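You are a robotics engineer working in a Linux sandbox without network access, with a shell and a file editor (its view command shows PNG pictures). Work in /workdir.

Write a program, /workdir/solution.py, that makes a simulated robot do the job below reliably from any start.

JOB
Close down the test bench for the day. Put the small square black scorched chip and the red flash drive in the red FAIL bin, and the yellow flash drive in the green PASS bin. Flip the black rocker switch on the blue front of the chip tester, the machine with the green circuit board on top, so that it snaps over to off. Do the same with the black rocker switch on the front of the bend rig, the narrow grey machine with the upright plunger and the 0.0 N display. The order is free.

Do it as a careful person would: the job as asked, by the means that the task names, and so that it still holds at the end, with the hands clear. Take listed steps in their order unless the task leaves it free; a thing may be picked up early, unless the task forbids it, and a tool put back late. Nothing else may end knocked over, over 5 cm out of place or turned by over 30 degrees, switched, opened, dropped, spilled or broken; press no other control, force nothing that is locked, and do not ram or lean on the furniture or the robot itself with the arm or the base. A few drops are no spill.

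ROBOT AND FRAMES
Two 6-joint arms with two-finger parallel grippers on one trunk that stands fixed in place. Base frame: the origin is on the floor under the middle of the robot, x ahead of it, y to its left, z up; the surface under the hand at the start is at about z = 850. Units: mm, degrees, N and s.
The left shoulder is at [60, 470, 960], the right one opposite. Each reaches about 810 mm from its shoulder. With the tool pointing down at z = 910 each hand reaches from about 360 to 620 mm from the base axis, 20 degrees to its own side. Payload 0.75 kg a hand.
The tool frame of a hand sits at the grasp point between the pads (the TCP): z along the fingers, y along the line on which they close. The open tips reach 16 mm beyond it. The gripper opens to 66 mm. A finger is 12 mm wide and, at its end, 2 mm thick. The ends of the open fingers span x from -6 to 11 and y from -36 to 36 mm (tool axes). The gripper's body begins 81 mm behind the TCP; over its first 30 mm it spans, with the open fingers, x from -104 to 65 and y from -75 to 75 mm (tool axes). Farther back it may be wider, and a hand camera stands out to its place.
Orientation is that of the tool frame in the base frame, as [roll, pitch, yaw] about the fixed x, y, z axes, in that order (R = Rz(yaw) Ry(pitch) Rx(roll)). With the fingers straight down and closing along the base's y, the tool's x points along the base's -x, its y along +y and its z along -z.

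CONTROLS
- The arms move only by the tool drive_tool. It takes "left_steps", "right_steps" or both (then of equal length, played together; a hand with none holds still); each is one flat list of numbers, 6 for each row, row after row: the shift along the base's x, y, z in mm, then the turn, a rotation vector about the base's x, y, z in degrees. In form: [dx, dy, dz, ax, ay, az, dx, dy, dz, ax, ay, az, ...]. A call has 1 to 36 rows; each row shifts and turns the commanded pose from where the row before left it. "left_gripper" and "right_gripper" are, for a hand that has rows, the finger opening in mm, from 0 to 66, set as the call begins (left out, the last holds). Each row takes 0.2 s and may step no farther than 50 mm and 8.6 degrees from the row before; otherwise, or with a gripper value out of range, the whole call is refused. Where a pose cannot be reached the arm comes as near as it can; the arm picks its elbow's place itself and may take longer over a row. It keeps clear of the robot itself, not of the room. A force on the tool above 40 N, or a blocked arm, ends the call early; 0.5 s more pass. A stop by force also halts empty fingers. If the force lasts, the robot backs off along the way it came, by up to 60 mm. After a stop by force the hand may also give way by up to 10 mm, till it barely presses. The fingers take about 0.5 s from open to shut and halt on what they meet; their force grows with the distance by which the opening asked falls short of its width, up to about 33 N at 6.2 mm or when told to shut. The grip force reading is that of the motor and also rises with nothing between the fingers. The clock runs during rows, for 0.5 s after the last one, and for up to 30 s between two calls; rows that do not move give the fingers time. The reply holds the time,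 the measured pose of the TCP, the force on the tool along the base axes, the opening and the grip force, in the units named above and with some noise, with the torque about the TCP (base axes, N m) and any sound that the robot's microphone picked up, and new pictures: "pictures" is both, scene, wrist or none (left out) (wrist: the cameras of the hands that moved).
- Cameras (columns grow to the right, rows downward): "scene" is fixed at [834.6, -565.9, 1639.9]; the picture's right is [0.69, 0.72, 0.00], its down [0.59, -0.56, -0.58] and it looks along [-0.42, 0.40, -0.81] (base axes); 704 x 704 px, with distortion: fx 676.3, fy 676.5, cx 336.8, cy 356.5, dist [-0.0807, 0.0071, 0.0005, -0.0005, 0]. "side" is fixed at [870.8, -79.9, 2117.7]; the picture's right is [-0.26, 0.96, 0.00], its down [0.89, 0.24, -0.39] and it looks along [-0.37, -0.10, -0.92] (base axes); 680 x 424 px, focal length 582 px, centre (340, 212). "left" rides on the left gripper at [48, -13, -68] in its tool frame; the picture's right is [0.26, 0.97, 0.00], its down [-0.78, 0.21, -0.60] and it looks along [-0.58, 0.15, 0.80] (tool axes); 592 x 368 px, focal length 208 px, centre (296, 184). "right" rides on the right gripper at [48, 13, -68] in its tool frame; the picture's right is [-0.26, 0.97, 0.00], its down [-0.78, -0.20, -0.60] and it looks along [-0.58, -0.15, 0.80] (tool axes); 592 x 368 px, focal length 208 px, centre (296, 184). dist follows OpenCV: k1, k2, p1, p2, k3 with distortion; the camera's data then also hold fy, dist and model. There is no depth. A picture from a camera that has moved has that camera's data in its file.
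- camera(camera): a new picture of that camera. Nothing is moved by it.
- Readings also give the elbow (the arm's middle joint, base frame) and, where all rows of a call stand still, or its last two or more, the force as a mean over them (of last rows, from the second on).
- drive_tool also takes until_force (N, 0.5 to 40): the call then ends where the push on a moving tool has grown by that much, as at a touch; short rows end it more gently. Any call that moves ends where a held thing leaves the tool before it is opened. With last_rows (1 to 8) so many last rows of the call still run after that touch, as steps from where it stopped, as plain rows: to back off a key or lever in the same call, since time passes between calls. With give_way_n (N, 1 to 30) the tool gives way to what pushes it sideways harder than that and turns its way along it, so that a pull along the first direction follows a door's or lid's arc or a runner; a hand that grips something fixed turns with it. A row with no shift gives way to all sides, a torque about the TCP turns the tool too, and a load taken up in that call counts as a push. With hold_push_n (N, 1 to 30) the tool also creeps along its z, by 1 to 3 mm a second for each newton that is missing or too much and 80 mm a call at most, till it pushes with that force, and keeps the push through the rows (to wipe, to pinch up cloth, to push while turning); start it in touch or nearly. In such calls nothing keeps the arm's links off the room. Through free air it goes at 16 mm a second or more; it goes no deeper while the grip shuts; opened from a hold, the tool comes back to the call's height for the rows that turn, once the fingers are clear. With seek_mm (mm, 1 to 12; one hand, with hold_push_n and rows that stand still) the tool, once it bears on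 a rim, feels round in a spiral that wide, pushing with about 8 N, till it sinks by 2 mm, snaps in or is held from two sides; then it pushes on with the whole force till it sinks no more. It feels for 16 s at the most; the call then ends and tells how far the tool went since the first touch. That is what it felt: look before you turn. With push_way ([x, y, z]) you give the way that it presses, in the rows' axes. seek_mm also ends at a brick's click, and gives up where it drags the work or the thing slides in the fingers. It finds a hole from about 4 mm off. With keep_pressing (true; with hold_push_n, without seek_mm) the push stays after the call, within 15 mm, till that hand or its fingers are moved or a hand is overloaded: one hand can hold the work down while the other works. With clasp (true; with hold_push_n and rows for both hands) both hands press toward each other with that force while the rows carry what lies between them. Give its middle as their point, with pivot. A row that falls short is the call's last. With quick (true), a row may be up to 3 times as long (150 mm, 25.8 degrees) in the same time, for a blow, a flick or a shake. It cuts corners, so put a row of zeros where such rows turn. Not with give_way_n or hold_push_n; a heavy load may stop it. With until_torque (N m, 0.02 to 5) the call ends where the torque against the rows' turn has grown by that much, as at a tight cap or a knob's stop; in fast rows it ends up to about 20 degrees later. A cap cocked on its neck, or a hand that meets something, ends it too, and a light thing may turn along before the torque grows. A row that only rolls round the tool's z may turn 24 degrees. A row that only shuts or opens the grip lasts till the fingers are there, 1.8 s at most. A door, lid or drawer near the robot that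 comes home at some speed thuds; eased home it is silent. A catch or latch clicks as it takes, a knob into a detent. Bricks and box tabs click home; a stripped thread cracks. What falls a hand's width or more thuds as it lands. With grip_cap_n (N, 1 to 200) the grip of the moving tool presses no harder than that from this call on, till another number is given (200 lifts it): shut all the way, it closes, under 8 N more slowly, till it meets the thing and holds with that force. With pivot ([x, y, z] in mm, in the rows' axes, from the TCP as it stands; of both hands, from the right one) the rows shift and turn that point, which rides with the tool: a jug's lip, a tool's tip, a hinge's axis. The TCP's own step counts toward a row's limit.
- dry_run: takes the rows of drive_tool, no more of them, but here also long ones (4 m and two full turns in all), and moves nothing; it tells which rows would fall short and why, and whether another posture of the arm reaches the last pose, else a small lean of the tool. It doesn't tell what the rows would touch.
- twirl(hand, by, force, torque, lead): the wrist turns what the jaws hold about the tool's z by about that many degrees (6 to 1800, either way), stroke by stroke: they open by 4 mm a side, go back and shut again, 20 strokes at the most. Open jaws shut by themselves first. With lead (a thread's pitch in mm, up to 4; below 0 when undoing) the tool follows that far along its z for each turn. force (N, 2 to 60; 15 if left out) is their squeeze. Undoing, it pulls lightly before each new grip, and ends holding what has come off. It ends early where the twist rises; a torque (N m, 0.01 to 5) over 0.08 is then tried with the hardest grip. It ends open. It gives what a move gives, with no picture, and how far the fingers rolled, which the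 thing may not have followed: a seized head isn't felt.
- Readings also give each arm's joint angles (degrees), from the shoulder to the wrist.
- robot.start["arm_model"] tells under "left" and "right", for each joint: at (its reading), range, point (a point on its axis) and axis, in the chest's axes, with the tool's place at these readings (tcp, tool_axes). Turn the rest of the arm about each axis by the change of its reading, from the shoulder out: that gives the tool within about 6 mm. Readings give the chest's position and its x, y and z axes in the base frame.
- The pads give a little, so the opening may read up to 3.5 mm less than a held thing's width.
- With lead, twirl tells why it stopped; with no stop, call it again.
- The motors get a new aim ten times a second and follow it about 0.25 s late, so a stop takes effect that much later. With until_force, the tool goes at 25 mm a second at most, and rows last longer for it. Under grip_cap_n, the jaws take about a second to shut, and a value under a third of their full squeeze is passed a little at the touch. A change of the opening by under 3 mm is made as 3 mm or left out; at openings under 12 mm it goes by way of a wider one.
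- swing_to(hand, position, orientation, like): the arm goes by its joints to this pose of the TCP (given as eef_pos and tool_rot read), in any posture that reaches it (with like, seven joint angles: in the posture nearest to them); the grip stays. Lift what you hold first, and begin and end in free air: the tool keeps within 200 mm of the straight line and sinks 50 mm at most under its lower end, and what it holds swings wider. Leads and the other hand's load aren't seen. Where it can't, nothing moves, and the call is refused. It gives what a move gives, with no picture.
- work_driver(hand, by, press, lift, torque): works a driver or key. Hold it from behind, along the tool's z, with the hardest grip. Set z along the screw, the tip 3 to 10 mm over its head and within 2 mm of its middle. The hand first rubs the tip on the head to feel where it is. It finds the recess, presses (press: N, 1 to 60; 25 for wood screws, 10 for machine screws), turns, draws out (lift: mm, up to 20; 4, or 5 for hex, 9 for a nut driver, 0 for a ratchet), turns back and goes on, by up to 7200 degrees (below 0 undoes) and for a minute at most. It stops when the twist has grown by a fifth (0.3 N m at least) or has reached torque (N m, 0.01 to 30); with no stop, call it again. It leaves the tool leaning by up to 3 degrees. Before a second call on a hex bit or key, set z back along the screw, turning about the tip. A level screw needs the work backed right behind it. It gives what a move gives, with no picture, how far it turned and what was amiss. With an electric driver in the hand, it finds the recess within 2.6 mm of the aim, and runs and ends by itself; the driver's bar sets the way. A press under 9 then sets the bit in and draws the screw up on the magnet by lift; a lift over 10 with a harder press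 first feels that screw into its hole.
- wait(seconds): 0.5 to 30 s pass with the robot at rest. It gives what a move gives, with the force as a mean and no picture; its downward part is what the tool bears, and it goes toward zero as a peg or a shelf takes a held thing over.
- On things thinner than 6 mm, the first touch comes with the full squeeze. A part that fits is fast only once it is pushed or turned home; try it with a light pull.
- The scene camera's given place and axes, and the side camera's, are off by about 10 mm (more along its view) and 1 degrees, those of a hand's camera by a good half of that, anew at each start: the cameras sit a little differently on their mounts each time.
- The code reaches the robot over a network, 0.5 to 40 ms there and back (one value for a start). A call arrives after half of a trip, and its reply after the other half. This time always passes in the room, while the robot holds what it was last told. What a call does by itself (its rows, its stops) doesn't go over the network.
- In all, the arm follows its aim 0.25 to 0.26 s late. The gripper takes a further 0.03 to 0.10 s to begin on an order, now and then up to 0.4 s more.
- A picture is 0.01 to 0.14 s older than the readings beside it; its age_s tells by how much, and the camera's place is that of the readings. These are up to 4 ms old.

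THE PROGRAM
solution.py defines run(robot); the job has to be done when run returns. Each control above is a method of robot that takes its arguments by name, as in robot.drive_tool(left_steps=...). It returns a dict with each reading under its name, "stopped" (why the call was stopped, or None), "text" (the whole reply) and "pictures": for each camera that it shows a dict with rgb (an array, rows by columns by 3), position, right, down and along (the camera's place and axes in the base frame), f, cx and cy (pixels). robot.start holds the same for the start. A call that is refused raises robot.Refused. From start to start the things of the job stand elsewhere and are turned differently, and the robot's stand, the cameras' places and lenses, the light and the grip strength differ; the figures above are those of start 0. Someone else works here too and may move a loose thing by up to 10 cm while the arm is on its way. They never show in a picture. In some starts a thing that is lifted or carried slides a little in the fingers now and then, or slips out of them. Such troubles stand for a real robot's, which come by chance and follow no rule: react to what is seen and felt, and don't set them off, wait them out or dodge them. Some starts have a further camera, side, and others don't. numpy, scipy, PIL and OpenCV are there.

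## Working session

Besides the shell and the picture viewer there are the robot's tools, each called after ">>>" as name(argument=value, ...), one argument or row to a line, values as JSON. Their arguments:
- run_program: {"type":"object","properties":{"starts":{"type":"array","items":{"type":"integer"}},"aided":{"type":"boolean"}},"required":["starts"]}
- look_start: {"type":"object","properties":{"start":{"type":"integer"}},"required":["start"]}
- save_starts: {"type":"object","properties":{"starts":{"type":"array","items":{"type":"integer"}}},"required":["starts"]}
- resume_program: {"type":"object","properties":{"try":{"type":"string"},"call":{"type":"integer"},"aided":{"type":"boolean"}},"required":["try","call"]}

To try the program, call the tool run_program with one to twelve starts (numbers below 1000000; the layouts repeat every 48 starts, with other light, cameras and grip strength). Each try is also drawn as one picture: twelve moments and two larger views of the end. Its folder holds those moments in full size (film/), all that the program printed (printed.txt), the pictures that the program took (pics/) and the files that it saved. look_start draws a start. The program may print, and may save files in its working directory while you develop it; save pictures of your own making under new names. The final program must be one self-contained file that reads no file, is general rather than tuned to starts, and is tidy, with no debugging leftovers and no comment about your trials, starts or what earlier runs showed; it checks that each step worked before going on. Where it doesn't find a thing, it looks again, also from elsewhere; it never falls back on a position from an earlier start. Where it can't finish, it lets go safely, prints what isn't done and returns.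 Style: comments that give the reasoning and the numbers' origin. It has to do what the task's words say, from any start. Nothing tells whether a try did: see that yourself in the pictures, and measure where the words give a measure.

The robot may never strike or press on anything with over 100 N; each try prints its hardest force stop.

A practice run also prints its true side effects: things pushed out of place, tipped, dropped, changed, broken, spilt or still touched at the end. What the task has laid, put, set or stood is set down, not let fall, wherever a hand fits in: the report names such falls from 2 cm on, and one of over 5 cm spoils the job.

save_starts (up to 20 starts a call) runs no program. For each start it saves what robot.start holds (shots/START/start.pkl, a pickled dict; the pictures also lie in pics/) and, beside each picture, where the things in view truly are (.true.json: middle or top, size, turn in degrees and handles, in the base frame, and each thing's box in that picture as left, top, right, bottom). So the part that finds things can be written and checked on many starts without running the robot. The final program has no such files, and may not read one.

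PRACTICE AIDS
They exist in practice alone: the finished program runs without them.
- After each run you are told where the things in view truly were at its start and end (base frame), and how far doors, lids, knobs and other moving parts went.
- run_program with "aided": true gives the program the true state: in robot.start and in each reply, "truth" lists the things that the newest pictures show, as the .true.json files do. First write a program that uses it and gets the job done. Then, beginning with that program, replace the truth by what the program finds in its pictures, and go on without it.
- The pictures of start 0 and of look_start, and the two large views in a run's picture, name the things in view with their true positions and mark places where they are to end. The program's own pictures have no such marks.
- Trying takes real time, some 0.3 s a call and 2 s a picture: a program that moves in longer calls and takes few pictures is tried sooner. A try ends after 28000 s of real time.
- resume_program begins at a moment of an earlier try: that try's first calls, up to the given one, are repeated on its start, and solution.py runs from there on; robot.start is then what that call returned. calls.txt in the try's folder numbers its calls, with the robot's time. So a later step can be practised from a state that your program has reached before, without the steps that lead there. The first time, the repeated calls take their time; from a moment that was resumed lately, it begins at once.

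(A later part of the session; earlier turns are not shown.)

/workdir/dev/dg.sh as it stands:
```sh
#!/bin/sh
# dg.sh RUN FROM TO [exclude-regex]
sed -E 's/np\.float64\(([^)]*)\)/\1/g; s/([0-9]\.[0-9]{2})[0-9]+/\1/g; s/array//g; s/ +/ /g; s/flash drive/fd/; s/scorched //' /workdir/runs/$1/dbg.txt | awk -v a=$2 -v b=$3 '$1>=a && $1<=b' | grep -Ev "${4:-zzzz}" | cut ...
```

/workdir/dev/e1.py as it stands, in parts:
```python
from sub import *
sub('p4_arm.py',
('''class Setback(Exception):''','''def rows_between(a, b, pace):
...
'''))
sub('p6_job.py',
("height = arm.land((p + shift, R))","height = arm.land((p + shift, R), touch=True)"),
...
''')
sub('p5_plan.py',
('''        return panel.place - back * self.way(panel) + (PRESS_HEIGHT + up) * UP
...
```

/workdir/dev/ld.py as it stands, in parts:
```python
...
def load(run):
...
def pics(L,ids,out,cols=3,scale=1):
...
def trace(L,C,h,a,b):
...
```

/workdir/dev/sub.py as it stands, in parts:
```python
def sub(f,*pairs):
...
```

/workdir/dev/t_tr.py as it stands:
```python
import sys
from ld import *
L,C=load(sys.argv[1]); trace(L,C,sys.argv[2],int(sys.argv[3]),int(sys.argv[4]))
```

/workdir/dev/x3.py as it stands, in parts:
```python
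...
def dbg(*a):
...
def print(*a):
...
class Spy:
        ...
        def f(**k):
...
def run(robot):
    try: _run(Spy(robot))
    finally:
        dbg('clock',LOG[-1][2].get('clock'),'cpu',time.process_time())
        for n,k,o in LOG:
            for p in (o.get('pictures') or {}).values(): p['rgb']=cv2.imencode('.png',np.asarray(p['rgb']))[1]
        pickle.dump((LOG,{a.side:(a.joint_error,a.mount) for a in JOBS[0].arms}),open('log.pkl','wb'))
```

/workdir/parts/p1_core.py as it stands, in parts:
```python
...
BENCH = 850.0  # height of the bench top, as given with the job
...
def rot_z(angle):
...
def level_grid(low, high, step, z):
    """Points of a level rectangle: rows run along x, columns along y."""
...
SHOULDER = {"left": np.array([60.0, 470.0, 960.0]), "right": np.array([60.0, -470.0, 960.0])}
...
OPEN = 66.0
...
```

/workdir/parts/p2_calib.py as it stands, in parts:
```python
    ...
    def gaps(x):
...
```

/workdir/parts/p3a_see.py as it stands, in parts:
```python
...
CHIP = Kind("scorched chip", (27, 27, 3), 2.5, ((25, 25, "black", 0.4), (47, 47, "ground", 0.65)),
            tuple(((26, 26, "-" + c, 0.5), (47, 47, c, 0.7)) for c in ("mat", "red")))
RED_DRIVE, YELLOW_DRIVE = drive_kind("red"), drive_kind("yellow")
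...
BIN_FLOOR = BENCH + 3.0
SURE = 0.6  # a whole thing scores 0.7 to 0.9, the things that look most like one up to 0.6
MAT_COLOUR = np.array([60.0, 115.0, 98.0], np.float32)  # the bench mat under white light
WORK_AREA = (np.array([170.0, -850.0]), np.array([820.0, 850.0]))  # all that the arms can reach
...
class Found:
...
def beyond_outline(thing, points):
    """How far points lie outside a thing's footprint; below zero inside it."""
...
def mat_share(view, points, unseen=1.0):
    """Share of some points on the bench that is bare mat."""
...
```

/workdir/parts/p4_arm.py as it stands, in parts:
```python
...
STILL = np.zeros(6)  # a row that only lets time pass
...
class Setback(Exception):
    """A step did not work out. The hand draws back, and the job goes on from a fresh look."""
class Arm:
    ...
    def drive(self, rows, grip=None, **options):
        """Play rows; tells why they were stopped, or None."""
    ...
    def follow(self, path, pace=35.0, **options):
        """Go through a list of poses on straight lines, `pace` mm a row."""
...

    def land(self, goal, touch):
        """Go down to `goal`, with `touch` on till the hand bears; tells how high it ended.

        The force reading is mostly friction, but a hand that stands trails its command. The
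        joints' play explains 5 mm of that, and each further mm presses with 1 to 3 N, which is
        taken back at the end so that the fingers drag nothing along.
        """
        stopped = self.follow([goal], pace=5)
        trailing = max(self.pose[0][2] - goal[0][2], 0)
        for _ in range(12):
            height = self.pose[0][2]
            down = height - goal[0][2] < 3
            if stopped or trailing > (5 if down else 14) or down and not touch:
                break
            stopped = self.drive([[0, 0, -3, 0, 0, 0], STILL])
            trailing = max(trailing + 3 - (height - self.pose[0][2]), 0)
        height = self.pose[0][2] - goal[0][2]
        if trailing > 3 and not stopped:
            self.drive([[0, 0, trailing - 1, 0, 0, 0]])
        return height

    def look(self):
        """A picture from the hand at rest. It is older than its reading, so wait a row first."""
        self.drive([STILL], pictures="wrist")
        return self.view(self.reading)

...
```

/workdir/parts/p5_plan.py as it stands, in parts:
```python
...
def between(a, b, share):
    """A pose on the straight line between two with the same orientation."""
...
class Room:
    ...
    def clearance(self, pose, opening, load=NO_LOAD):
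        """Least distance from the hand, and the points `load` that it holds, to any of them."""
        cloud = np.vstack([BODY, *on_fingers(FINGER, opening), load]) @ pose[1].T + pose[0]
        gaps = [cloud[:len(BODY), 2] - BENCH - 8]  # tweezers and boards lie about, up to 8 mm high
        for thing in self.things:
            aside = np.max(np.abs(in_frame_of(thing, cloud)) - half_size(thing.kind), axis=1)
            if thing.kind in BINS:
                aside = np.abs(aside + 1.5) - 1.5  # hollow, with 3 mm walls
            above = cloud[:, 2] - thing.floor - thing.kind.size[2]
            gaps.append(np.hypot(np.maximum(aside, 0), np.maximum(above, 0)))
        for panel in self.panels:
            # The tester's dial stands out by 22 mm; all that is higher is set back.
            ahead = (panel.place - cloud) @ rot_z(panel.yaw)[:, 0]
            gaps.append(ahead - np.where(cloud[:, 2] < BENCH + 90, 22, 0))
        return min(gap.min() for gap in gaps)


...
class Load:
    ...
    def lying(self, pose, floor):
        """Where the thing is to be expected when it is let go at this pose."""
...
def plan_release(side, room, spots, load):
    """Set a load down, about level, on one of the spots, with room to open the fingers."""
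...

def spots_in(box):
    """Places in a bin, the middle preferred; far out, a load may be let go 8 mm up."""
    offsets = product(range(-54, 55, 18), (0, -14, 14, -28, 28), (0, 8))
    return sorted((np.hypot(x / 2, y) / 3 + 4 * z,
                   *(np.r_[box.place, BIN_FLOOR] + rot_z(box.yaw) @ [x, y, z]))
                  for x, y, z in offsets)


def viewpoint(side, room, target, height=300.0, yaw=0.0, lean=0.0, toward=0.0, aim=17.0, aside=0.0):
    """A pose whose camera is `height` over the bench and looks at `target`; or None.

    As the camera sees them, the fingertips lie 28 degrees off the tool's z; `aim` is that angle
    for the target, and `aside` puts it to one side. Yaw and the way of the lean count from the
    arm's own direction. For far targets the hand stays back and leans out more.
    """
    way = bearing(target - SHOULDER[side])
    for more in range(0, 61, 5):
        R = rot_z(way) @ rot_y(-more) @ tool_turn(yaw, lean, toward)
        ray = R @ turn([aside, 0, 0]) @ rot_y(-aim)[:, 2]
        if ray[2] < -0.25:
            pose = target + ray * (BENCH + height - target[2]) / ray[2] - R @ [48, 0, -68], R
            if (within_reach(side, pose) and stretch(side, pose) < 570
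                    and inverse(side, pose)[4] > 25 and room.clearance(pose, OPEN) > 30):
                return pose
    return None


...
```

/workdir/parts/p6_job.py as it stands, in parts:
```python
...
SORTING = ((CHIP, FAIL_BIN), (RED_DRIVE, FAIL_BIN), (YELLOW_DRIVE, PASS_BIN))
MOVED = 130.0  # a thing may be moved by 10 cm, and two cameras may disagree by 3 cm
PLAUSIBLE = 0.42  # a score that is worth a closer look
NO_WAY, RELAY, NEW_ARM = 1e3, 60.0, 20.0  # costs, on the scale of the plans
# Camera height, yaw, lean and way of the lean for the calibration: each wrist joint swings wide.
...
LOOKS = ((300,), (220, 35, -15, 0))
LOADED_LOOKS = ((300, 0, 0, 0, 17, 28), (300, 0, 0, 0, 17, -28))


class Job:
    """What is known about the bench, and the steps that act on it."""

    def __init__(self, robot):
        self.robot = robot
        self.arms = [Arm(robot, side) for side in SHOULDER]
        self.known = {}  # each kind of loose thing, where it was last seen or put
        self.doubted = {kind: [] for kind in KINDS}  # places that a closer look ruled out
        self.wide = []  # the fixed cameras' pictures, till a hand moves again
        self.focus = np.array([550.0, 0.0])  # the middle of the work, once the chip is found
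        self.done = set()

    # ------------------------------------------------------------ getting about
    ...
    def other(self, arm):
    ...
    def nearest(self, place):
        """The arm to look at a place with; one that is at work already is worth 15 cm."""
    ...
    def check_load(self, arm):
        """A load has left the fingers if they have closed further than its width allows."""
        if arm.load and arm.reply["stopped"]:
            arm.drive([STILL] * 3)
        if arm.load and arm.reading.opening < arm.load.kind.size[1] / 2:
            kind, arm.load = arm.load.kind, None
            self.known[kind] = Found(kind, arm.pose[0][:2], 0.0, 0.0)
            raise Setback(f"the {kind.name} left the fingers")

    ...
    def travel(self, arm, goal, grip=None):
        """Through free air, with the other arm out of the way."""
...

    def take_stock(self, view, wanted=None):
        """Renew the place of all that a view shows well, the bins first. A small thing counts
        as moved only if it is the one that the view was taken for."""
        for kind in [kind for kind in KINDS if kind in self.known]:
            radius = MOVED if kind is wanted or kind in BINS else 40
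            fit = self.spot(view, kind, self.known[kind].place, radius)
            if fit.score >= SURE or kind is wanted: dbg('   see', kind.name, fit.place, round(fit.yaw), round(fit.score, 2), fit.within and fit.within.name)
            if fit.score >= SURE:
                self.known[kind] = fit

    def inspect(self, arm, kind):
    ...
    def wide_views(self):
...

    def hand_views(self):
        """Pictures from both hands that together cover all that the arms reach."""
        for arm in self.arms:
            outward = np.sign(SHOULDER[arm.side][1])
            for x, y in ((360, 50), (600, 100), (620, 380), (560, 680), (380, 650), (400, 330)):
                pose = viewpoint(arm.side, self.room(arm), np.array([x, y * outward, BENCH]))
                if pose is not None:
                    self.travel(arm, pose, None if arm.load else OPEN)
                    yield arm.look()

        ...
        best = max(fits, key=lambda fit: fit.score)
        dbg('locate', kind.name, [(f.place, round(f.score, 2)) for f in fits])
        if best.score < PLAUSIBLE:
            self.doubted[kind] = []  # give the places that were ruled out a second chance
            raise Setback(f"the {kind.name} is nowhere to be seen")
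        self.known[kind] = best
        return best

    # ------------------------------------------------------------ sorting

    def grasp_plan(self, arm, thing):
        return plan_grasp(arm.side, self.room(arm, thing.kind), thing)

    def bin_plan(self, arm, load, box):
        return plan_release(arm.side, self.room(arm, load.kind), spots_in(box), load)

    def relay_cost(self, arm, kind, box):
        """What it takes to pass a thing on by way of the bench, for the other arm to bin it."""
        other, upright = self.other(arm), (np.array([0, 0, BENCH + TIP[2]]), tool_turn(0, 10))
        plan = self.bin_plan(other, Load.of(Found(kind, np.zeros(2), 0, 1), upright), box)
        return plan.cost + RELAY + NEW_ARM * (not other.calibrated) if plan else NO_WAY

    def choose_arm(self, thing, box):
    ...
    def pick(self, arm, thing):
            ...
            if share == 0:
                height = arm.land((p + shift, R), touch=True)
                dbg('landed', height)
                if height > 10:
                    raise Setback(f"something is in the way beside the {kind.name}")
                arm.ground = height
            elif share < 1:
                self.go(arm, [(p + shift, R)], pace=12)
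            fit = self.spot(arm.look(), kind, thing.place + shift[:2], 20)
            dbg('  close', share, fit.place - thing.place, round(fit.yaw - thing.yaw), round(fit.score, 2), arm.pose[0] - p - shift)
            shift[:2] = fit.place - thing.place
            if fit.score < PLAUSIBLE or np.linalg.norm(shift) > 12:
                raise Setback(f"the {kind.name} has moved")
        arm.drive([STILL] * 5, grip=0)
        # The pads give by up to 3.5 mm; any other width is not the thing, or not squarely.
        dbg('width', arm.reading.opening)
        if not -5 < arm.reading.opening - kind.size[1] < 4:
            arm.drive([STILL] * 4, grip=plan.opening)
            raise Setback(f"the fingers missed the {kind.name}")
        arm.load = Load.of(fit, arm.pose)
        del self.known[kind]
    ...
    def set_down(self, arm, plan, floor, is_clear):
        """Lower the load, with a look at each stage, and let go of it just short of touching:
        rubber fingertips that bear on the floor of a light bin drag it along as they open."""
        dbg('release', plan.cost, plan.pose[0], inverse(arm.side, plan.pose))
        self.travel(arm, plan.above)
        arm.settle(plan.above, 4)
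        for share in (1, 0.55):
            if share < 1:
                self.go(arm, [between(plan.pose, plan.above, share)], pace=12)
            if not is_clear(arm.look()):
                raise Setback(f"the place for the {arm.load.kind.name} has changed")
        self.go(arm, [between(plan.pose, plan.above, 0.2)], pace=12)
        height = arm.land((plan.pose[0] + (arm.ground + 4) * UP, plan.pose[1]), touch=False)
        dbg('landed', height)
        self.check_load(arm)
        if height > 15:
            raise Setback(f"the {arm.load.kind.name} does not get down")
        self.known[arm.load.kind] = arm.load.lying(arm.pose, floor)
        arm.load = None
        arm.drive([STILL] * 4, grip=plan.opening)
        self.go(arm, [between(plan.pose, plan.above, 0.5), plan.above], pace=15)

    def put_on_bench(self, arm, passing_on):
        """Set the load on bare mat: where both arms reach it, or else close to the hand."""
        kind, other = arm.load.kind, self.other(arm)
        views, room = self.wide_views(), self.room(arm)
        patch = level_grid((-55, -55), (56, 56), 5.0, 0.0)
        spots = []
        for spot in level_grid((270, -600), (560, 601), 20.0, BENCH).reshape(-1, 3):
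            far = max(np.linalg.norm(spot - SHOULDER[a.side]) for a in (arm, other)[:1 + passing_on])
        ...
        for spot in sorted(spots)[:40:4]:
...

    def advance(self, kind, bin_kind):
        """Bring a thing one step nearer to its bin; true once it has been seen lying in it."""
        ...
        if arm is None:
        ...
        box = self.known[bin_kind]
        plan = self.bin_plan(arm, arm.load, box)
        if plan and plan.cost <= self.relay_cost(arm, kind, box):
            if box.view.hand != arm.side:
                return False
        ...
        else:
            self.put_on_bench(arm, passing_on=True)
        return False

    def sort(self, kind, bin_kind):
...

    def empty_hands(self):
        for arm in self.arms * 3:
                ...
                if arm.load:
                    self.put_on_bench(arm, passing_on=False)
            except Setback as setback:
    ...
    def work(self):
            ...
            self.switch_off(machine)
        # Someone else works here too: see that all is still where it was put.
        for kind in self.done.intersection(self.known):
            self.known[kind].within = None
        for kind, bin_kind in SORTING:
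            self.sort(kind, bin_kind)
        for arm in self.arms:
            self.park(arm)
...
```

```bash
cd /workdir && dev/dg.sh 010_start5 4 75 "^4 see"; echo ======; dev/dg.sh 010_start3 4 60 "see|locate"; echo =====;  dev/dg.sh 010_start54 40 100 "close"; grep -h "display" runs/010_*/dbg.txt | sed -E 's/([0-9]\.[0-9]{2})[0-9]+/\1/g' | tr '\n' ';'; grep -h " cal \| panel " runs/010_*/dbg.txt | awk '{printf "%s ", $NF}'; grep -h "clock" runs/010_*/dbg.txt | awk '{printf "%d ", $NF}'
```

```text
4 locate FAIL bin [(([388.5, -13.5]), 0.96), (([384.5, -0.5]), 0.96)]
4 locate PASS bin [(([508.5, 278.5]), 0.76), (([505.5, 294.5]), 0.9)]
4 locate chip [(([563.2, 34.8]), 0.82), (([558.2, 47.8]), 0.81)]
4 locate red fd [(([455.8, 116.1]), 0.65), (([450.4, 130.2]), 0.75)]
4 locate yellow fd [(([597.3, 91.8]), 0.77), (([592.5, 104.4]), 0.68)]
4 choice left 60.49 (23.01, 86.11)
4 choice right 148.66 (52.03, 86.11)
20 cal left 8 [ 44.5 -10.6 -63.8] [-0. 0.5 0.1 2.5 -3. 3.4] 201
20 panel chip tester [730. 134.6 886.5] 1.2 0.75
20 panel bend rig [ 739.1 -100.6 878.6] 1.0 0.77
22 see FAIL bin [393. 1.] 3 0.88 None
22 see red fd [456.8 132.5] 174 0.84 None
24 see chip [566.5 55.5] 52 0.8 None
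24 see red fd [458.4 135.8] 174 0.83 None
24 see yellow fd [599.8 110.8] 103 0.64 None
24 grasp 70.12 [564.6 57. 867.9] 51.0 [-39.5 47.8 57. 1.1 45.2 -2.1]
27 close 1 [-1.2 3.2] 1 0.85 [ 0.3 0.5 -0.4]
29 close 0.45 [-2.5 4. ] 2 0.84 [-1.4 0.6 -0.4]
31 close 0.18 [-22.5 -16. ] -52 0.0 [-0.5 -0.6 0.4]
31 >>> Setback: the chip has moved.
31 choice left 70.12 (22.99, 86.10)
35 see FAIL bin [393.5 1.5] 4 0.89 None
35 see red fd [456.9 132.6] 174 0.86 None
37 see chip [638.2 46.2] 54 0.79 None
37 see red fd [458.2 136.2] 175 0.66 None
37 see yellow fd [600.1 111.4] 102 0.64 None
37 grasp 71.98 [634. 49.4 867.4] 51.0 [-36.3 58.4 40.4 0.3 41.2 -0.4]
40 close 1 [-2.2 3.8] 2 0.86 [1.5 0.5 0.1]
42 close 0.45 [-5. 5.] 2 0.88 [-1.3 -1.2 -1.9]
44 close 0.18 [-7.2 5.8] 3 0.82 [-1.7 0.6 -1.2]
49 landed -2.58
50 close 0 [-10. 7.] 5 0.7 [ 1.7 -0.1 -3.3]
50 >>> Setback: the chip has moved.
50 choice left 71.98 (51.27, 86.10)
54 see FAIL bin [394. -1.] 4 0.9 None
54 see red fd [457.3 132.7] 174 0.86 None
56 see chip [638. 47.] 54 0.8 None
56 see yellow fd [600.5 113. ] 103 0.72 None
56 grasp 75.05 [633.7 50.1 867.4] 51.0 [-36.2 58.2 40.9 0.2 41. -0.4]
59 close 1 [-1.8 2.8] 2 0.87 [-0.5 -0.1 -0.4]
61 close 0.45 [-4.5 4. ] 2 0.88 [-0.3 -0.7 -2.9]
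63 close 0.18 [-6.2 4.8] 3 0.83 [-1.3 -0.2 0.5]
68 landed -4.74
69 close 0 [-10.5 6.5] 3 0.64 [ 1.2 -1.4 -5.3]
69 >>> Setback: the chip has moved.
69 choice left 75.05 (51.16, 86.10)
73 see FAIL bin [393.5 -1.5] 4 0.89 None
73 see red fd [457.1 132.4] 174 0.86 None
75 see chip [638.2 46.8] 56 0.79 None
75 see yellow fd [600.8 112.7] 102 0.71 None
75 grasp 79.04 [633.9 49.7 867.4] 51.0 [-36.7 58.4 40.5 2.6 41.2 -4.1]
======
4 choice left 43.20 (1000.0, 86.13)
4 choice right 104.92 (52.60, 1000.0)
20 cal left 8 [ 42.4 -9.1 -70.8] [-0. 0.3 0.1 -2.9 -0.5 -1.2] 561
20 panel chip tester [690.5 105.4 884.5] -2.1 0.79
20 panel bend rig [ 678.2 -124.6 881.8] -1.6 0.81
22 grasp 31.64 [527.4 56.4 867.9] 51.0 [-35.7 50.7 49.9 -20.6 63.7 54.9]
24 close 1 [-0.8 0.2] 0 0.82 [-2.4 -2.1 1.1]
26 close 0.45 [-0.5 1. ] 0 0.8 [1.2 3.1 0.6]
28 close 0.18 [-1.2 1.8] 0 0.77 [-1.6 3.3 -2.5]
33 landed -1.57
34 close 0 [-0.5 2.5] 2 0.76 [ 2.2 -0.7 -1.9]
35 width 0.0
36 >>> Setback: the fingers missed the chip.
36 choice left 31.64 (1000.0, 86.13)
36 choice right 105.21 (52.60, 1000.0)
40 grasp 32.68 [530.2 56.1 867.9] 51.0 [-35.6 51.4 48.5 -20.5 64.4 54.8]
45 close 1 [0.2 0.2] 0 0.81 [-0.5 -0.3 -4.6]
47 close 0.45 [0.5 0.5] 0 0.81 [ 0.7 0.8 12.9]
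49 close 0.18 [-0.2 1.8] 0 0.79 [-1.3 2.2 -4.1]
55 landed -3.92
56 close 0 [0. 2.5] 3 0.75 [ 2.2 -2.5 -4. ]
57 width 25.9
=====
47 landed 0.50
52 see FAIL bin [ 389.5 -332.5] 165 0.9 None
52 see chip [ 391.8 -333.2] 67 0.85 FAIL bin
52 see red fd [ 362.7 -156.9] 52 0.74 None
52 see yellow fd [ 534.8 -192.4] 72 0.67 None
52 choice left 148.25 (1000.0, 126.54)
52 choice right 0.64 (72.89, 1000.0)
54 see FAIL bin [ 390. -333.] 165 0.92 None
54 see chip [ 391.5 -333.5] 67 0.86 FAIL bin
54 see red fd [ 362.7 -157.5] 51 0.81 None
54 see yellow fd [ 535.2 -192.6] 73 0.66 None
56 see FAIL bin [ 389.5 -330.5] 165 0.73 None
56 see chip [ 390.8 -330.2] 67 0.92 FAIL bin
56 see red fd [ 362.2 -154.1] 51 0.85 None
56 grasp 0.39 [ 363.7 -152.2 866. ] 43.0 [46.3 24. 94.7 0. 61.3 -4.7]
67 landed -1.93
69 width 17.9
74 release 54.56 [351.5 -98. 866. ] [51.9 29.6 85.1 0. 65.3 -0. ]
81 landed 0.01
83 choice left 86.57 (1000.0, 126.17)
83 choice right 0.00 (74.64, 1000.0)
86 see FAIL bin [ 389. -332.] 165 0.92 None
86 see chip [ 391.5 -333. ] 67 0.85 FAIL bin
86 see red fd [ 351.6 -104.6] 51 0.8 None
86 see yellow fd [ 534.9 -192. ] 73 0.67 None
88 see chip [ 390.8 -329.2] 67 0.81 None
88 see red fd [ 351.3 -101.3] 49 0.86 None
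88 grasp 0.22 [353. -99.4 866. ] 43.0 [51.7 29.6 85.2 0. 65.2 2.7]
99 landed -1.93
385 display 0.23 0.01 True;404 display 0.38 0.00 True;216 display 0.22 0.01 True;235 display 0.35 0.01 True;186 display 0.27 0.04 True;205 display 0.39 0.00 True;204 display 0.27 0.07 True;222 display 0.27 0.00 True;156 display 0.24 0.05 True;175 display 0.16 0.00 True;294 display 0.28 0.03 True;330 display 0.34 0.00 True;196 display 0.20 0.01 True;215 display 0.37 0.00 True;376 display 0.23 0.04 True;396 display 0.36 0.00 True;429 display 0.19 0.02 True;448 display 0.36 0.00 True;206 display 0.26 0.05 True;226 display 0.41 0.00 True;615 0.82 0.84 351 0.68 0.7 562 0.81 0.83 273 0.74 0.73 518 0.82 0.83 458 0.77 0.82 561 0.79 0.81 600 0.81 0.86 491 0.81 0.8 645 0.78 0.83 201 0.75 0.77 607 0.85 0.87 356 0.84 0.86 644 0.82 0.82 727 0.81 0.84 663 0.81 0.83 142 63 158 55 51 119 72 124 117 58 
```

```bash
cd /workdir && dev/dg.sh 010_start54 215 245 "bin \[| fd " | head -20; echo ====; dev/dg.sh 010_start7 396 450 "bin \[| fd " | head -16; echo ====; dev/dg.sh 010_start2 205 437 "bin \[| fd |Setback|panel|choice" | cut -c1-150| head -24; cd dev; python3 t_tr.py 010_start3 left 28 36 | cut -c1-120;  python3 t_tr.py 010_start3 left 50 57 | cut -c1-120
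```

```text
215 display 0.37 0.00 True
217 see chip [ 385. -332.5] 8 0.33 None
219 see chip [ 392.2 -333.8] 70 0.32 FAIL bin
219 >>> Setback: the chip is not where it was thought to be.
222 locate chip [(([ 796.2, -524.2]), 0.55), (([ 778.8, -565.8]), 0.55)]
226 see chip [ 778.5 -560. ] 87 0.6 None
226 >>> Setback: the right hand has no room to take the chip.
230 see chip [ 779.2 -559.8] 86 0.59 None
232 see chip [ 777.8 -556.2] 9 0.64 None
232 >>> Setback: the right hand has no room to take the chip.
236 see chip [ 779.5 -560.5] 1 0.62 None
236 >>> Setback: the right hand has no room to take the chip.
240 see chip [ 779.8 -559.8] 2 0.61 None
240 >>> Setback: the right hand has no room to take the chip.
244 see chip [ 778.5 -560. ] 6 0.61 None
244 >>> Setback: the right hand has no room to take the chip.
====
396 display 0.36 0.00 True
398 see chip [ 440.8 -491.8] 51 0.22 None
400 see chip [ 460.8 -479.8] 19 0.31 FAIL bin
400 >>> Setback: the chip is not where it was thought to be.
403 locate chip [(([436.2, -7.2]), 0.59), (([ 760.8, -648.8]), 0.56)]
403 choice left 57.10 (1000.0, 1000.0)
403 choice right 101.47 (76.21, 1000.0)
407 see chip [391.2 108.8] 34 0.21 PASS bin
409 see chip [360. 45.5] 73 0.23 None
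409 >>> Setback: the chip is not where it was thought to be.
437 locate chip [(([ 785.2, -622.2]), 0.56), (([ 759.2, -648.2]), 0.55), (([492.2, 131.8]), 0.33), (([594.8, -32.2]), 0.26), (([719.2, -30.8]), 0.1), (([ 170., -850.]), 0
441 see chip [ 791.5 -655.5] 1 0.63 None
441 >>> Setback: the right hand has no room to take the chip.
445 see chip [ 792.2 -656.2] 1 0.61 None
445 >>> Setback: the right hand has no room to take the chip.
449 see chip [ 792. -655.5] -2 0.63 None
====
205 display 0.39 0.00 True
207 see chip [345. 80.] 18 0.3 None
209 see chip [347. 84.] 10 0.36 None
212 locate chip [(([750.2, -97.2]), 0.56), (([589.2, 33.8]), 0.46)]
216 see chip [721. -60.5] 15 0.6 None
220 see chip [719.8 -62.2] 24 0.52 None
222 see chip [718.8 -58.8] 15 0.6 None
226 see chip [720.5 -61.5] 19 0.53 None
228 see chip [719. -58.5] 15 0.6 None
256 locate chip [(([750.2, -97.8]), 0.57), (([581.2, 712.2]), 0.48), (([705.8, 332.2]), 0.46), (([612.2, 107.2]), 0.47), (([614.8, 108.8]), 0.48), (([
260 see chip [723. -82.] 1 0.37 None
262 see chip [723. -84.] 4 0.34 None
290 locate chip [(([578.2, 14.8]), 0.46), (([581.2, 712.2]), 0.47), (([706.8, 330.8]), 0.45), (([611.2, 107.2]), 0.48), (([614.2, 108.8]), 0.47), (([6
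295 see chip [613. 677.] 33 0.25 None
297 see chip [456.5 820. ] 55 0.25 None
325 locate chip [(([578.2, 14.8]), 0.45), (([582.2, 712.2]), 0.48), (([707.2, 332.8]), 0.44), (([611.8, 106.8]), 0.46), (([614.8, 109.2]), 0.47), (([6
327 see chip [ 593.5 -826.5] 47 0.35 None
329 see chip [ 722. -686.5] 26 0.43 None
357 locate chip [(([432.8, 550.8]), 0.49), (([581.8, 712.2]), 0.48), (([708.2, 329.8]), 0.47), (([611.8, 107.2]), 0.47), (([614.2, 108.8]), 0.48), (([
362 see chip [490.5 488.5] 19 0.26 None
364 see chip [424.8 580.8] 61 0.3 None
392 locate chip [(([432.2, 548.2]), 0.49), (([582.2, 712.2]), 0.49), (([707.8, 330.8]), 0.52), (([611.8, 107.2]), 0.46), (([614.2, 108.8]), 0.48), (([
397 see chip [707. 344.] 80 0.42 None
399 see chip [695. 398.5] 31 0.38 None
28 1 [0. 0. 0. 0. 0. 0.] [524.8  65.2 879.4] F [-23.5, 17.7, 0.0] w 50.9 [-35.2  48.2  51.6 -17.5  65.2  56.2] 
29 4 [  1.4  -7.1 -11.5  -0.5  -0.4  -0.1] [526.9  59.3 868.6] F [-23.3, 17.6, 1.1] w 50.9 [-35.5  49.6  51.2 -18.   63.
30 2 [ 0.  0. -3.  0.  0.  0.] [527.8  58.7 866.7] F [-16.9, 12.2, 1.6] w 50.9 [-35.5  49.8  51.1 -18.   63.2  56.7] 
31 2 [ 0.  0. -3.  0.  0.  0.] [528.9  57.6 866.2] F [-2.8, 2.3, 4.8] w 50.9 [-35.5  49.9  51.1 -18.1  62.7  56.8] 
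32 2 [ 0.  0. -3.  0.  0.  0.] [529.8  57.  866.3] F [4.8, -3.4, 6.2] w 50.9 [-35.5  49.9  51.1 -18.2  62.3  57. ] 
33 1 [0.  0.  6.4 0.  0.  0. ] [528.5  57.3 866. ] F [-24.3, 18.2, -1.0] w 50.9 [-35.5  50.1  50.9 -18.2  63.   57. ] 
34 1 [0. 0. 0. 0. 0. 0.] [528.4  57.4 866. ] F [-24.3, 17.0, -1.7] w 50.9 [-35.5  50.1  50.8 -18.2  63.1  57. ] 
35 5 [0. 0. 0. 0. 0. 0.] [528.9  57.4 867.1] F [-25.6, 18.3, -2.4] w 0.0 [-35.6  50.2  50.3 -17.7  63.5  56.7] 
36 4 [0. 0. 0. 0. 0. 0.] [528.7  57.2 867.1] F [-17.8, 12.6, 0.6] w 51.1 [-35.6  50.2  50.3 -17.7  63.5  56.7] 
50 4 [ 1.1 -5.5 -9.9 -0.2 -0.7 -0.2] [529.9  57.1 869. ] F [-18.2, 13.7, 2.4] w 50.9 [-35.5  50.7  48.9 -17.7  64.7  55.
51 2 [ 0.  0. -3.  0.  0.  0.] [529.9  56.4 867.1] F [-16.9, 12.1, 1.1] w 50.9 [-35.6  50.9  48.9 -17.7  64.4  55.9] 
52 2 [ 0.  0. -3.  0.  0.  0.] [531.1  56.3 864.8] F [-10.4, 7.2, 4.5] w 50.9 [-35.6  51.1  48.9 -17.7  64.   55.9] 
53 2 [ 0.  0. -3.  0.  0.  0.] [531.7  55.8 863.9] F [-0.6, 1.4, 4.9] w 50.9 [-35.5  51.3  48.9 -17.7  63.7  56.2] 
54 2 [ 0.  0. -3.  0.  0.  0.] [532.4  55.3 864. ] F [-1.7, 1.9, 7.4] w 51.1 [-35.5  51.3  48.9 -17.8  63.4  56.2] 
55 1 [0.  0.  7.1 0.  0.  0. ] [532.2  55.3 863.9] F [-12.8, 9.4, 0.8] w 50.4 [-35.5  51.3  48.9 -17.8  63.5  56. ] 
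56 1 [0. 0. 0. 0. 0. 0.] [532.1  55.4 863.9] F [2.9, -0.2, 3.5] w 50.6 [-35.5  51.3  48.9 -17.8  63.5  56. ] 
57 5 [0. 0. 0. 0. 0. 0.] [531.7  54.5 864. ] F [9.7, -7.5, 4.4] w 25.9 [-35.6  51.3  49.  -17.8  63.5  56.5] 
```

```bash
cd /workdir/dev && cat > t_x.py <<'E'
from ld import *
import os
for run in ['009_start6','009_start22','009_start30','010_start1','010_start3','010_start4','010_start9','010_start54']:
    if not os.path.exists(f'/workdir/runs/{run}/log.pkl'): continue
    L,C=load(run); seq=[]
    for i,(n,k,o) in enumerate(L):
        h='left' if 'left_steps' in k else 'right'
        s=k.get(h+'_steps',[])
        if len(s)==12 and s[2]==-3 and s[0]==0:
            if not seq:
                po=L[i-1][2]; z0=po[h+'_eef_pos'][2]; r=np.hypot(*(np.array(po[h+'_eef_pos'])-SHOULDER[h])[:2])
                seq=[f"{run[4:]} {i} r{r:.0f} w{po[h+'_grip_width']:.0f} F{po[h+'_wrist_force'][2]:.0f}"]
            seq.append(f"{o[h+'_eef_pos'][2]-z0:.1f}/{o[h+'_wrist_force'][2]:.0f}")
        elif seq:
            if ' w4' in seq[0] or ' w5' in seq[0]: print(*seq)
            seq=[]
    if run=='010_start54': pics(L,[217,232],'a.png',2)
E
python3 t_x.py
```

```text
start6 32 r606 w59 F6 -2.8/5 -3.0/13 -2.9/16
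start6 79 r435 w43 F6 -1.8/11 -1.9/18 -1.9/22
start6 114 r558 w43 F6 -3.2/5 -3.3/14 -3.5/17
start22 31 r671 w51 F-1 -2.9/1 -3.8/5 -5.7/3 -6.8/11
start22 85 r525 w51 F6 -2.0/7 -3.9/9 -3.9/15
start22 123 r400 w43 F5 -2.4/6 -3.5/14 -3.5/18
start22 162 r457 w43 F5 -3.6/5 -3.6/14 -3.6/19
start30 32 r603 w51 F3 -0.1/8 -0.3/15
start30 68 r541 w43 F6 -3.3/4 -6.1/6 -9.3/6
start30 103 r628 w43 F2 -0.3/2 -0.2/6
start30 155 r557 w43 F6 -4.8/5 -6.4/6 -8.7/6 -10.1/12
start1 32 r597 w51 F6 -1.6/12 -1.6/14 -1.6/16
start1 65 r474 w43 F6 -2.7/9 -2.8/16 -2.5/19
start1 113 r498 w43 F4 -2.2/5 -3.1/11 -3.1/16
start1 148 r643 w47 F-1 -0.1/12 -0.1/15
start1 179 r377 w43 F5 -1.0/10 -1.2/16 -1.2/24
start3 30 r620 w51 F1 -1.9/2 -2.4/5 -2.3/6
start3 51 r624 w51 F2 -1.9/1 -4.2/4 -5.1/5 -5.0/7
start3 102 r498 w51 F6 -2.8/6 -2.8/12 -2.8/16
start3 134 r643 w43 F-1 -2.3/2 -2.4/3 -2.1/8
start3 166 r440 w43 F6 -1.9/8 -1.9/14 -1.9/22
start4 33 r620 w51 F3 -2.6/3 -4.2/5 -4.3/7
start4 85 r434 w43 F6 -3.1/5 -3.6/9 -3.6/14
start4 118 r565 w43 F5 -2.3/5 -4.5/5 -4.8/14 -4.8/16
start9 42 r559 w51 F1 0.0/5 0.0/10
start9 74 r408 w43 F7 -1.5/9 -1.5/15 -1.5/22
start9 107 r563 w43 F7 -3.0/6 -3.0/13 -3.0/15
start9 140 r562 w43 F4 -0.7/8 -0.7/12
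start9 170 r465 w43 F6 -2.0/8 -2.2/14 -2.3/18
start54 33 r606 w59 F3 0.0/7 -0.1/9
start54 64 r448 w43 F5 -1.0/10 -1.0/17 -1.0/19
start54 96 r479 w43 F7 -2.0/8 -2.0/13 -2.1/20
start54 130 r479 w43 F3 0.0/9 0.0/10
start54 160 r558 w43 F5 -2.3/6 -2.4/10 -2.5/15
```

View /workdir/v/a.png

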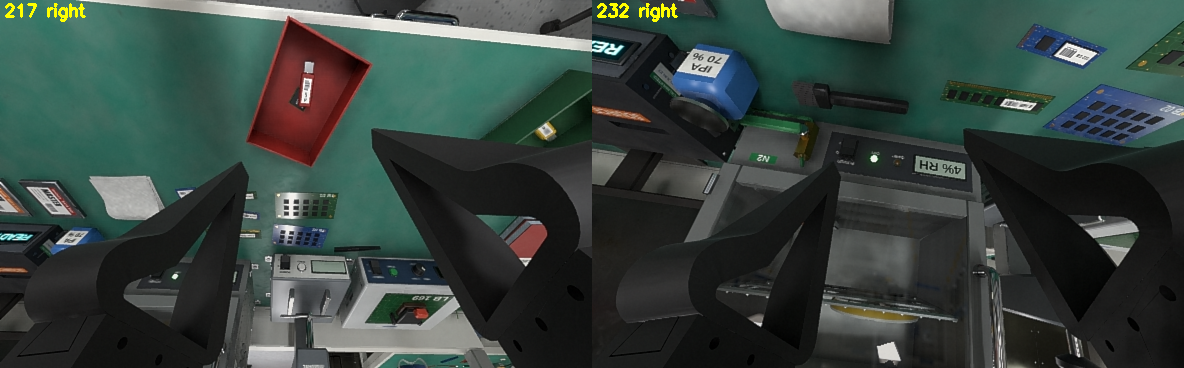

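```bash
cd /workdir/dev && cat > e2.py <<'E'
from sub import *
between('p4_arm.py','    def land(','    def look(','''    def land(self, goal, touch):
        """Go down to `goal`, with `touch` on till the hand bears; tells how high it ended.

        Going down freely, friction reads as up to 8 N and may hold the hand 1 cm behind its
        command. So a touch is more force with some trailing, or else much more trailing.
        """
        stopped = self.follow([goal], pace=5)
        trailing = max(self.pose[0][2] - goal[0][2], 0)
        for _ in range(14):
            height = self.pose[0][2] - goal[0][2]
            bears = trailing > (4 if self.reply[self.side + "_wrist_force"][2] > 11 else 18)
            if stopped or bears or height < 3 and not touch:
                break
            stopped = self.drive([[0, 0, -3, 0, 0, 0], STILL])
            trailing = max(trailing + 3 - height + self.pose[0][2] - goal[0][2], 0)
        return self.pose[0][2] - goal[0][2]

''')
sub('p3a_see.py',
('''SURE = 0.6  # a whole thing scores 0.7 to 0.9, the things that look most like one up to 0.6
''','''# A whole thing scores 0.7 to 0.9, and what looks most like one (the end of a black handle) up to
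# 0.65. Less will do to know a thing again near its last place, or to be worth a closer look.
CERTAIN, SURE, PLAUSIBLE = 0.68, 0.6, 0.42
'''))
sub('p5_plan.py',
('''            gaps.append(np.hypot(np.maximum(aside, 0), np.maximum(above, 0)))
''','''            # What lies in a bin may be touched, if the alternative is to graze the bin's wall.
            gaps.append(np.hypot(np.maximum(aside, 0), np.maximum(above, 0))
                        + 12 * (thing.floor == BIN_FLOOR))
'''))
between('p5_plan.py','def spots_in(','def viewpoint(','''def spots_in(box, kind):
    """Places in a bin, the middle preferred; the chip leaves that free for the drive."""
    middle = 36 if kind is CHIP else 0
    return sorted((abs(abs(x) - middle) / (2 if abs(x) < middle else 6) + abs(y) / 3,
                   *(np.r_[box.place, BIN_FLOOR] + rot_z(box.yaw) @ [x, y, 0]))
                  for x, y in product(range(-60, 61, 12), (0, -14, 14, -28, 28)))


''')
sub('p6_job.py',
('PLAUSIBLE = 0.42  # a score that is worth a closer look\n',''),
('''        self.doubted =''','''        self.trace = {}  # where each was last known for certain, even if it is missing since
        self.doubted ='''),
('''        self.done = set()
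''','''        self.relays = []  # which arm has put which thing down for the other one
        self.done = set()
'''),
('''            self.known[kind] = Found(kind, arm.pose[0][:2], 0.0, 0.0)
''','''            self.remember(Found(kind, arm.pose[0][:2], 0.0, 0.0))
'''),
('''    def take_stock(''','''    def remember(self, thing):
        self.known[thing.kind], self.trace[thing.kind] = thing, thing.place

    def take_stock('''),
('''            if fit.score >= SURE:
                self.known[kind] = fit
''','''            if fit.score >= (SURE if kind in self.trace else CERTAIN):
                self.remember(fit)
'''),
('self.known[arm.load.kind] = arm.load.lying(arm.pose, floor)','self.remember(arm.load.lying(arm.pose, floor))'),
('spots_in(box), load)','spots_in(box, load.kind), load)'),
('''        return plan.cost + RELAY + NEW_ARM * (not other.calibrated) if plan else NO_WAY
''','''        again = self.relays.count((arm, kind))  # or it could go back and forth for ever
        return (plan.cost + RELAY * (1 + 3 * again) + NEW_ARM * (not other.calibrated)
                if plan else NO_WAY)
'''),
('''            fit = self.spot(arm.look(), kind, thing.place + shift[:2], 20)
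''','''            view = arm.look()
            fit = self.spot(view, kind, thing.place + shift[:2], 25)
'''),
('''            shift[:2] = fit.place - thing.place
            if fit.score < PLAUSIBLE or np.linalg.norm(shift) > 12:
''','''            # Along a low line of sight, a few mm of error in height look like a large shift.
            off, sight = np.r_[fit.place - thing.place, 0], np.r_[fit.place, fit.floor] - view.camera[0]
            off -= sight * (off @ sight) / (sight @ sight)
            shift[:2] = off[:2]
            if fit.score < PLAUSIBLE or np.linalg.norm(off) > 11:
'''),
('''        plan = self.bin_plan(arm, arm.load, box)
        if plan and plan.cost <= self.relay_cost(arm, kind, box):
''','''        plan, relay = self.bin_plan(arm, arm.load, box), self.relay_cost(arm, kind, box)
        if plan and plan.cost <= relay:
'''),
('''            self.put_on_bench(arm, passing_on=True)
''','''            # If neither arm can bin it as it is held, a new grip from a better angle may do.
            self.put_on_bench(arm, self.other(arm) if relay < NO_WAY else arm)
            self.relays.append((arm, kind))
'''),
('self.put_on_bench(arm, passing_on=False)','self.put_on_bench(arm, arm)'),
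('''        # Someone else works here too: see that all is still where it was put.
        for kind in self.done.intersection(self.known):
            self.known[kind].within = None
        for kind, bin_kind in SORTING:
            self.sort(kind, bin_kind)
''','''        self.check_bins()
'''),
('''    def empty_hands(''','''    def check_bins(self):
        """Someone else works here too: see that all is still where it was put, and have another
        go at what is not. A chip that the red drive has come to lie on can't be seen again."""
        covered = ({CHIP, RED_DRIVE} <= self.done
                   and beyond_outline(self.known[RED_DRIVE], self.known[CHIP].place) < 25)
        steps = [step for step in SORTING if not (covered and step[0] is CHIP)]
        for kind in self.done.intersection(kind for kind, _ in steps):
            self.known[kind].within = None
        for step in steps:
            self.sort(*step)

    def empty_hands('''))
between('p6_job.py','    def hand_views(','    # ------------------------------------------------------------ sorting','''    def hand_views(self, near):
        """Pictures from the hands: all round a place, or without one, of all that they reach."""
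        for arm in self.arms if near is None else [self.nearest(near)]:
            places = (ALL_OVER * [1, np.sign(SHOULDER[arm.side][1])] if near is None
                      else near + [[0, 80], [80, 0], [0, -80], [-80, 0]])
            for place in places:
                pose = viewpoint(arm.side, self.room(arm), np.r_[place, BENCH])
                if pose is not None:
                    self.travel(arm, pose, None if arm.load else OPEN)
                    yield arm.look()

    def locate(self, kind):
        """Where a thing is; a missing one is searched near its trace, then all over the bench."""
        if kind in self.known:
            return self.known[kind]
        near, fits = self.trace.get(kind), []
        for view in self.wide_views():
            self.take_stock(view)
            fits.append(self.spot(view, kind, near, MOVED))
        if max(fit.score for fit in fits) < PLAUSIBLE or len(self.doubted[kind]) > 1:
            for view in self.hand_views(near):
                fits.append(self.spot(view, kind, near, MOVED))
                if fits[-1].score >= CERTAIN:
                    break
        best = max(fits, key=lambda fit: fit.score)
        dbg('locate', kind.name, [(f.place, round(f.score, 2)) for f in fits])
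        if best.score < PLAUSIBLE:
            self.doubted[kind] = []  # give the places that were ruled out a second chance
            self.trace.pop(kind, None)
            raise Setback(f"the {kind.name} is not to be seen")
        self.known[kind] = best
        if best.score >= CERTAIN:
            self.remember(best)
        return best

''')
sub('p6_job.py',('''

class Job:''','''ALL_OVER = np.array([(360, 50), (600, 100), (620, 380), (560, 680), (380, 650), (400, 330)])


class Job:'''),('17, -28))\nALL_OVER','17, -28))\nALL_OVER'))
between('p6_job.py','    def put_on_bench(','    def advance(','''    def put_on_bench(self, arm, taker):
        """Set the load on bare mat, where the arm `taker` can easily pick it up again."""
        views, room = self.wide_views(), self.room(arm)
        patch = level_grid((-55, -55), (56, 56), 5.0, 0.0)
        spots, choices = [], []
        for spot in level_grid((270, -600), (560, 601), 20.0, BENCH).reshape(-1, 3):
            far = max(np.linalg.norm(spot - SHOULDER[a.side]) for a in (arm, taker))
            gap = min([beyond_outline(thing, spot) for thing in room.things], default=100)
            bare = max(mat_share(view, spot + patch, unseen=0) for view in views)
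            spots.append((max(far - 540, 380 - far, 0) / 2 + max(90 - gap, 0) + 300 * (1 - bare),
                          *spot))
        for spot in sorted(spots)[:36:3]:
            if choices and min(cost for cost, _, _ in choices) < spot[0] + 30:
                break
            plan = plan_release(arm.side, room, [spot], arm.load)
            grasp = plan and self.grasp_plan(taker, arm.load.lying(plan.pose, BENCH))
            if grasp:
                choices.append((plan.cost + grasp.cost, plan, spot[1:] + 0.6 * patch))
        if not choices:
            raise Setback(f"there is no free place for the {arm.load.kind.name}")
        _, plan, around = min(choices, key=lambda choice: choice[0])
        self.set_down(arm, plan, BENCH, lambda view: mat_share(view, around) > 0.8)

''')
s=open('/workdir/dev/x3.py').read()
s=s.replace("cv2.imencode('.png',np.asarray(p['rgb']))[1]","cv2.imencode('.jpg',np.asarray(p['rgb']),[1,98,cv2.IMWRITE_JPEG_SAMPLING_FACTOR,cv2.IMWRITE_JPEG_SAMPLING_FACTOR_444])[1]")
open('/workdir/dev/x3.py','w').write(s)
E
python3 e2.py && python3 -c "
import cv2,numpy as np
a=cv2.imread('/workdir/shots/0/pics/000_left.png'); e=cv2.imencode('.jpg',a,[1,98,cv2.IMWRITE_JPEG_SAMPLING_FACTOR,cv2.IMWRITE_JPEG_SAMPLING_FACTOR_444])[1]; print(len(e), np.abs(cv2.imdecode(e,1).astype(int)-a).mean())"; cat t_plan.py; sed -n 1,20p ../parts/p6_job.py
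```

```text
112408 0.7718416446337641
from t_see import *
from multiprocessing import Pool
def layout(s):
    T={}
    for c in('scene','side','left','right'):
        for t in json.load(open(f'../shots/{s}/pics/000_{c}.true.json'))['things']: T[(t['name'],tuple(t['centre']))]=t
    return list(T.values())
def world(s):
    T=layout(s); o=pickle.load(open(f'../shots/{s}/start.pkl','rb')); W={}
    for k in(CHIP,)+BINS:
        t=truth_of(T,k)[0]; W[k]=Found(k,np.array(t['centre'][:2]),t['yaw']+90*(k in BINS),1)
    D=[Found(None,np.array(t['centre'][:2])-6*rot_z(t['yaw'])[:2,0],t['yaw'],1) for t in truth_of(T,RED_DRIVE)]
    y=max((find_thing(View(o['pictures'][c]),YELLOW_DRIVE) for c in('scene','side')),key=lambda f:f.score)
    D.sort(key=lambda d:np.linalg.norm(d.place-y.place))
    W[YELLOW_DRIVE]=replace(D[0],kind=YELLOW_DRIVE)
    if len(D)>1: W[RED_DRIVE]=replace(D[1],kind=RED_DRIVE)
    sw=[t for t in T if t['name'] in('chip tester power switch','bend rig power switch')]
    return W,[Panel(RIG,np.array(t['centre']),bearing(t['axis'])+90,1) for t in sw]
def lean(p): return np.degrees(np.arccos(-p.pose[1][2,2]))
def one(s):
    W,P=WS[s]; out=f'{s:2d} '; t=time.time()
    for k,b in((CHIP,FAIL_BIN),(RED_DRIVE,FAIL_BIN),(YELLOW_DRIVE,PASS_BIN)):
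        if k not in W: out+=' ? |'; continue
        room=Room([f for f in W.values() if f.kind!=k],P); out+=k.name[0]+':'
        for h in SHOULDER:
            g=plan_grasp(h,room,W[k])
            if g:
                r=plan_release(h,room,spots_in(W[b]),Load.of(W[k],g.pose))
                out+=f' {h[0].upper()}{g.cost:.0f}/{lean(g):.0f}>'+(f'{r.cost:.0f}/{lean(r):.0f}' if r else 'X')
        out+=' | '
    return out+f'{time.time()-t:.0f}s'
import os
if os.path.exists('ws.pkl'): WS=[({k:Found(k,*w[k.name]) for k in KINDS if k.name in w},[Panel(RIG,*p) for p in P]) for w,P in pickle.load(open('ws.pkl','rb'))]
else:
    WS=[world(s) for s in range(40)]
    pickle.dump([({k.name:(f.place,f.yaw,1) for k,f in W.items()},[(p.place,p.yaw,1) for p in P]) for W,P in WS],open('ws.pkl','wb'))
if __name__=='__main__':
    cv2.setNumThreads(1)
    print('\n'.join(Pool(2).map(one,range(40))))


# ---------------------------------------------------------------- the job

KINDS = (FAIL_BIN, PASS_BIN, CHIP, RED_DRIVE, YELLOW_DRIVE)
SORTING = ((CHIP, FAIL_BIN), (RED_DRIVE, FAIL_BIN), (YELLOW_DRIVE, PASS_BIN))
MOVED = 130.0  # a thing may be moved by 10 cm, and two cameras may disagree by 3 cm
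NO_WAY, RELAY, NEW_ARM = 1e3, 60.0, 20.0  # costs, on the scale of the plans
# Camera height, yaw, lean and way of the lean for the calibration: each wrist joint swings wide.
SURVEY = ((300, 0, 10, 0), (245, 50, 5, 60), (240, -50, 10, -60), (190, 20, 30, 0),
          (260, -25, 25, -50), (280, -60, 0, 0), (300, 30, 20, 70), (200, 65, 10, 0))
# Views of one thing, the second from more nearly overhead; past a load, the camera looks aside.
LOOKS = ((300,), (220, 35, -15, 0))
LOADED_LOOKS = ((300, 0, 0, 0, 17, 28), (300, 0, 0, 0, 17, -28))
ALL_OVER = np.array([(360, 50), (600, 100), (620, 380), (560, 680), (380, 650), (400, 330)])


class Job:
    """What is known about the bench, and the steps that act on it."""
```

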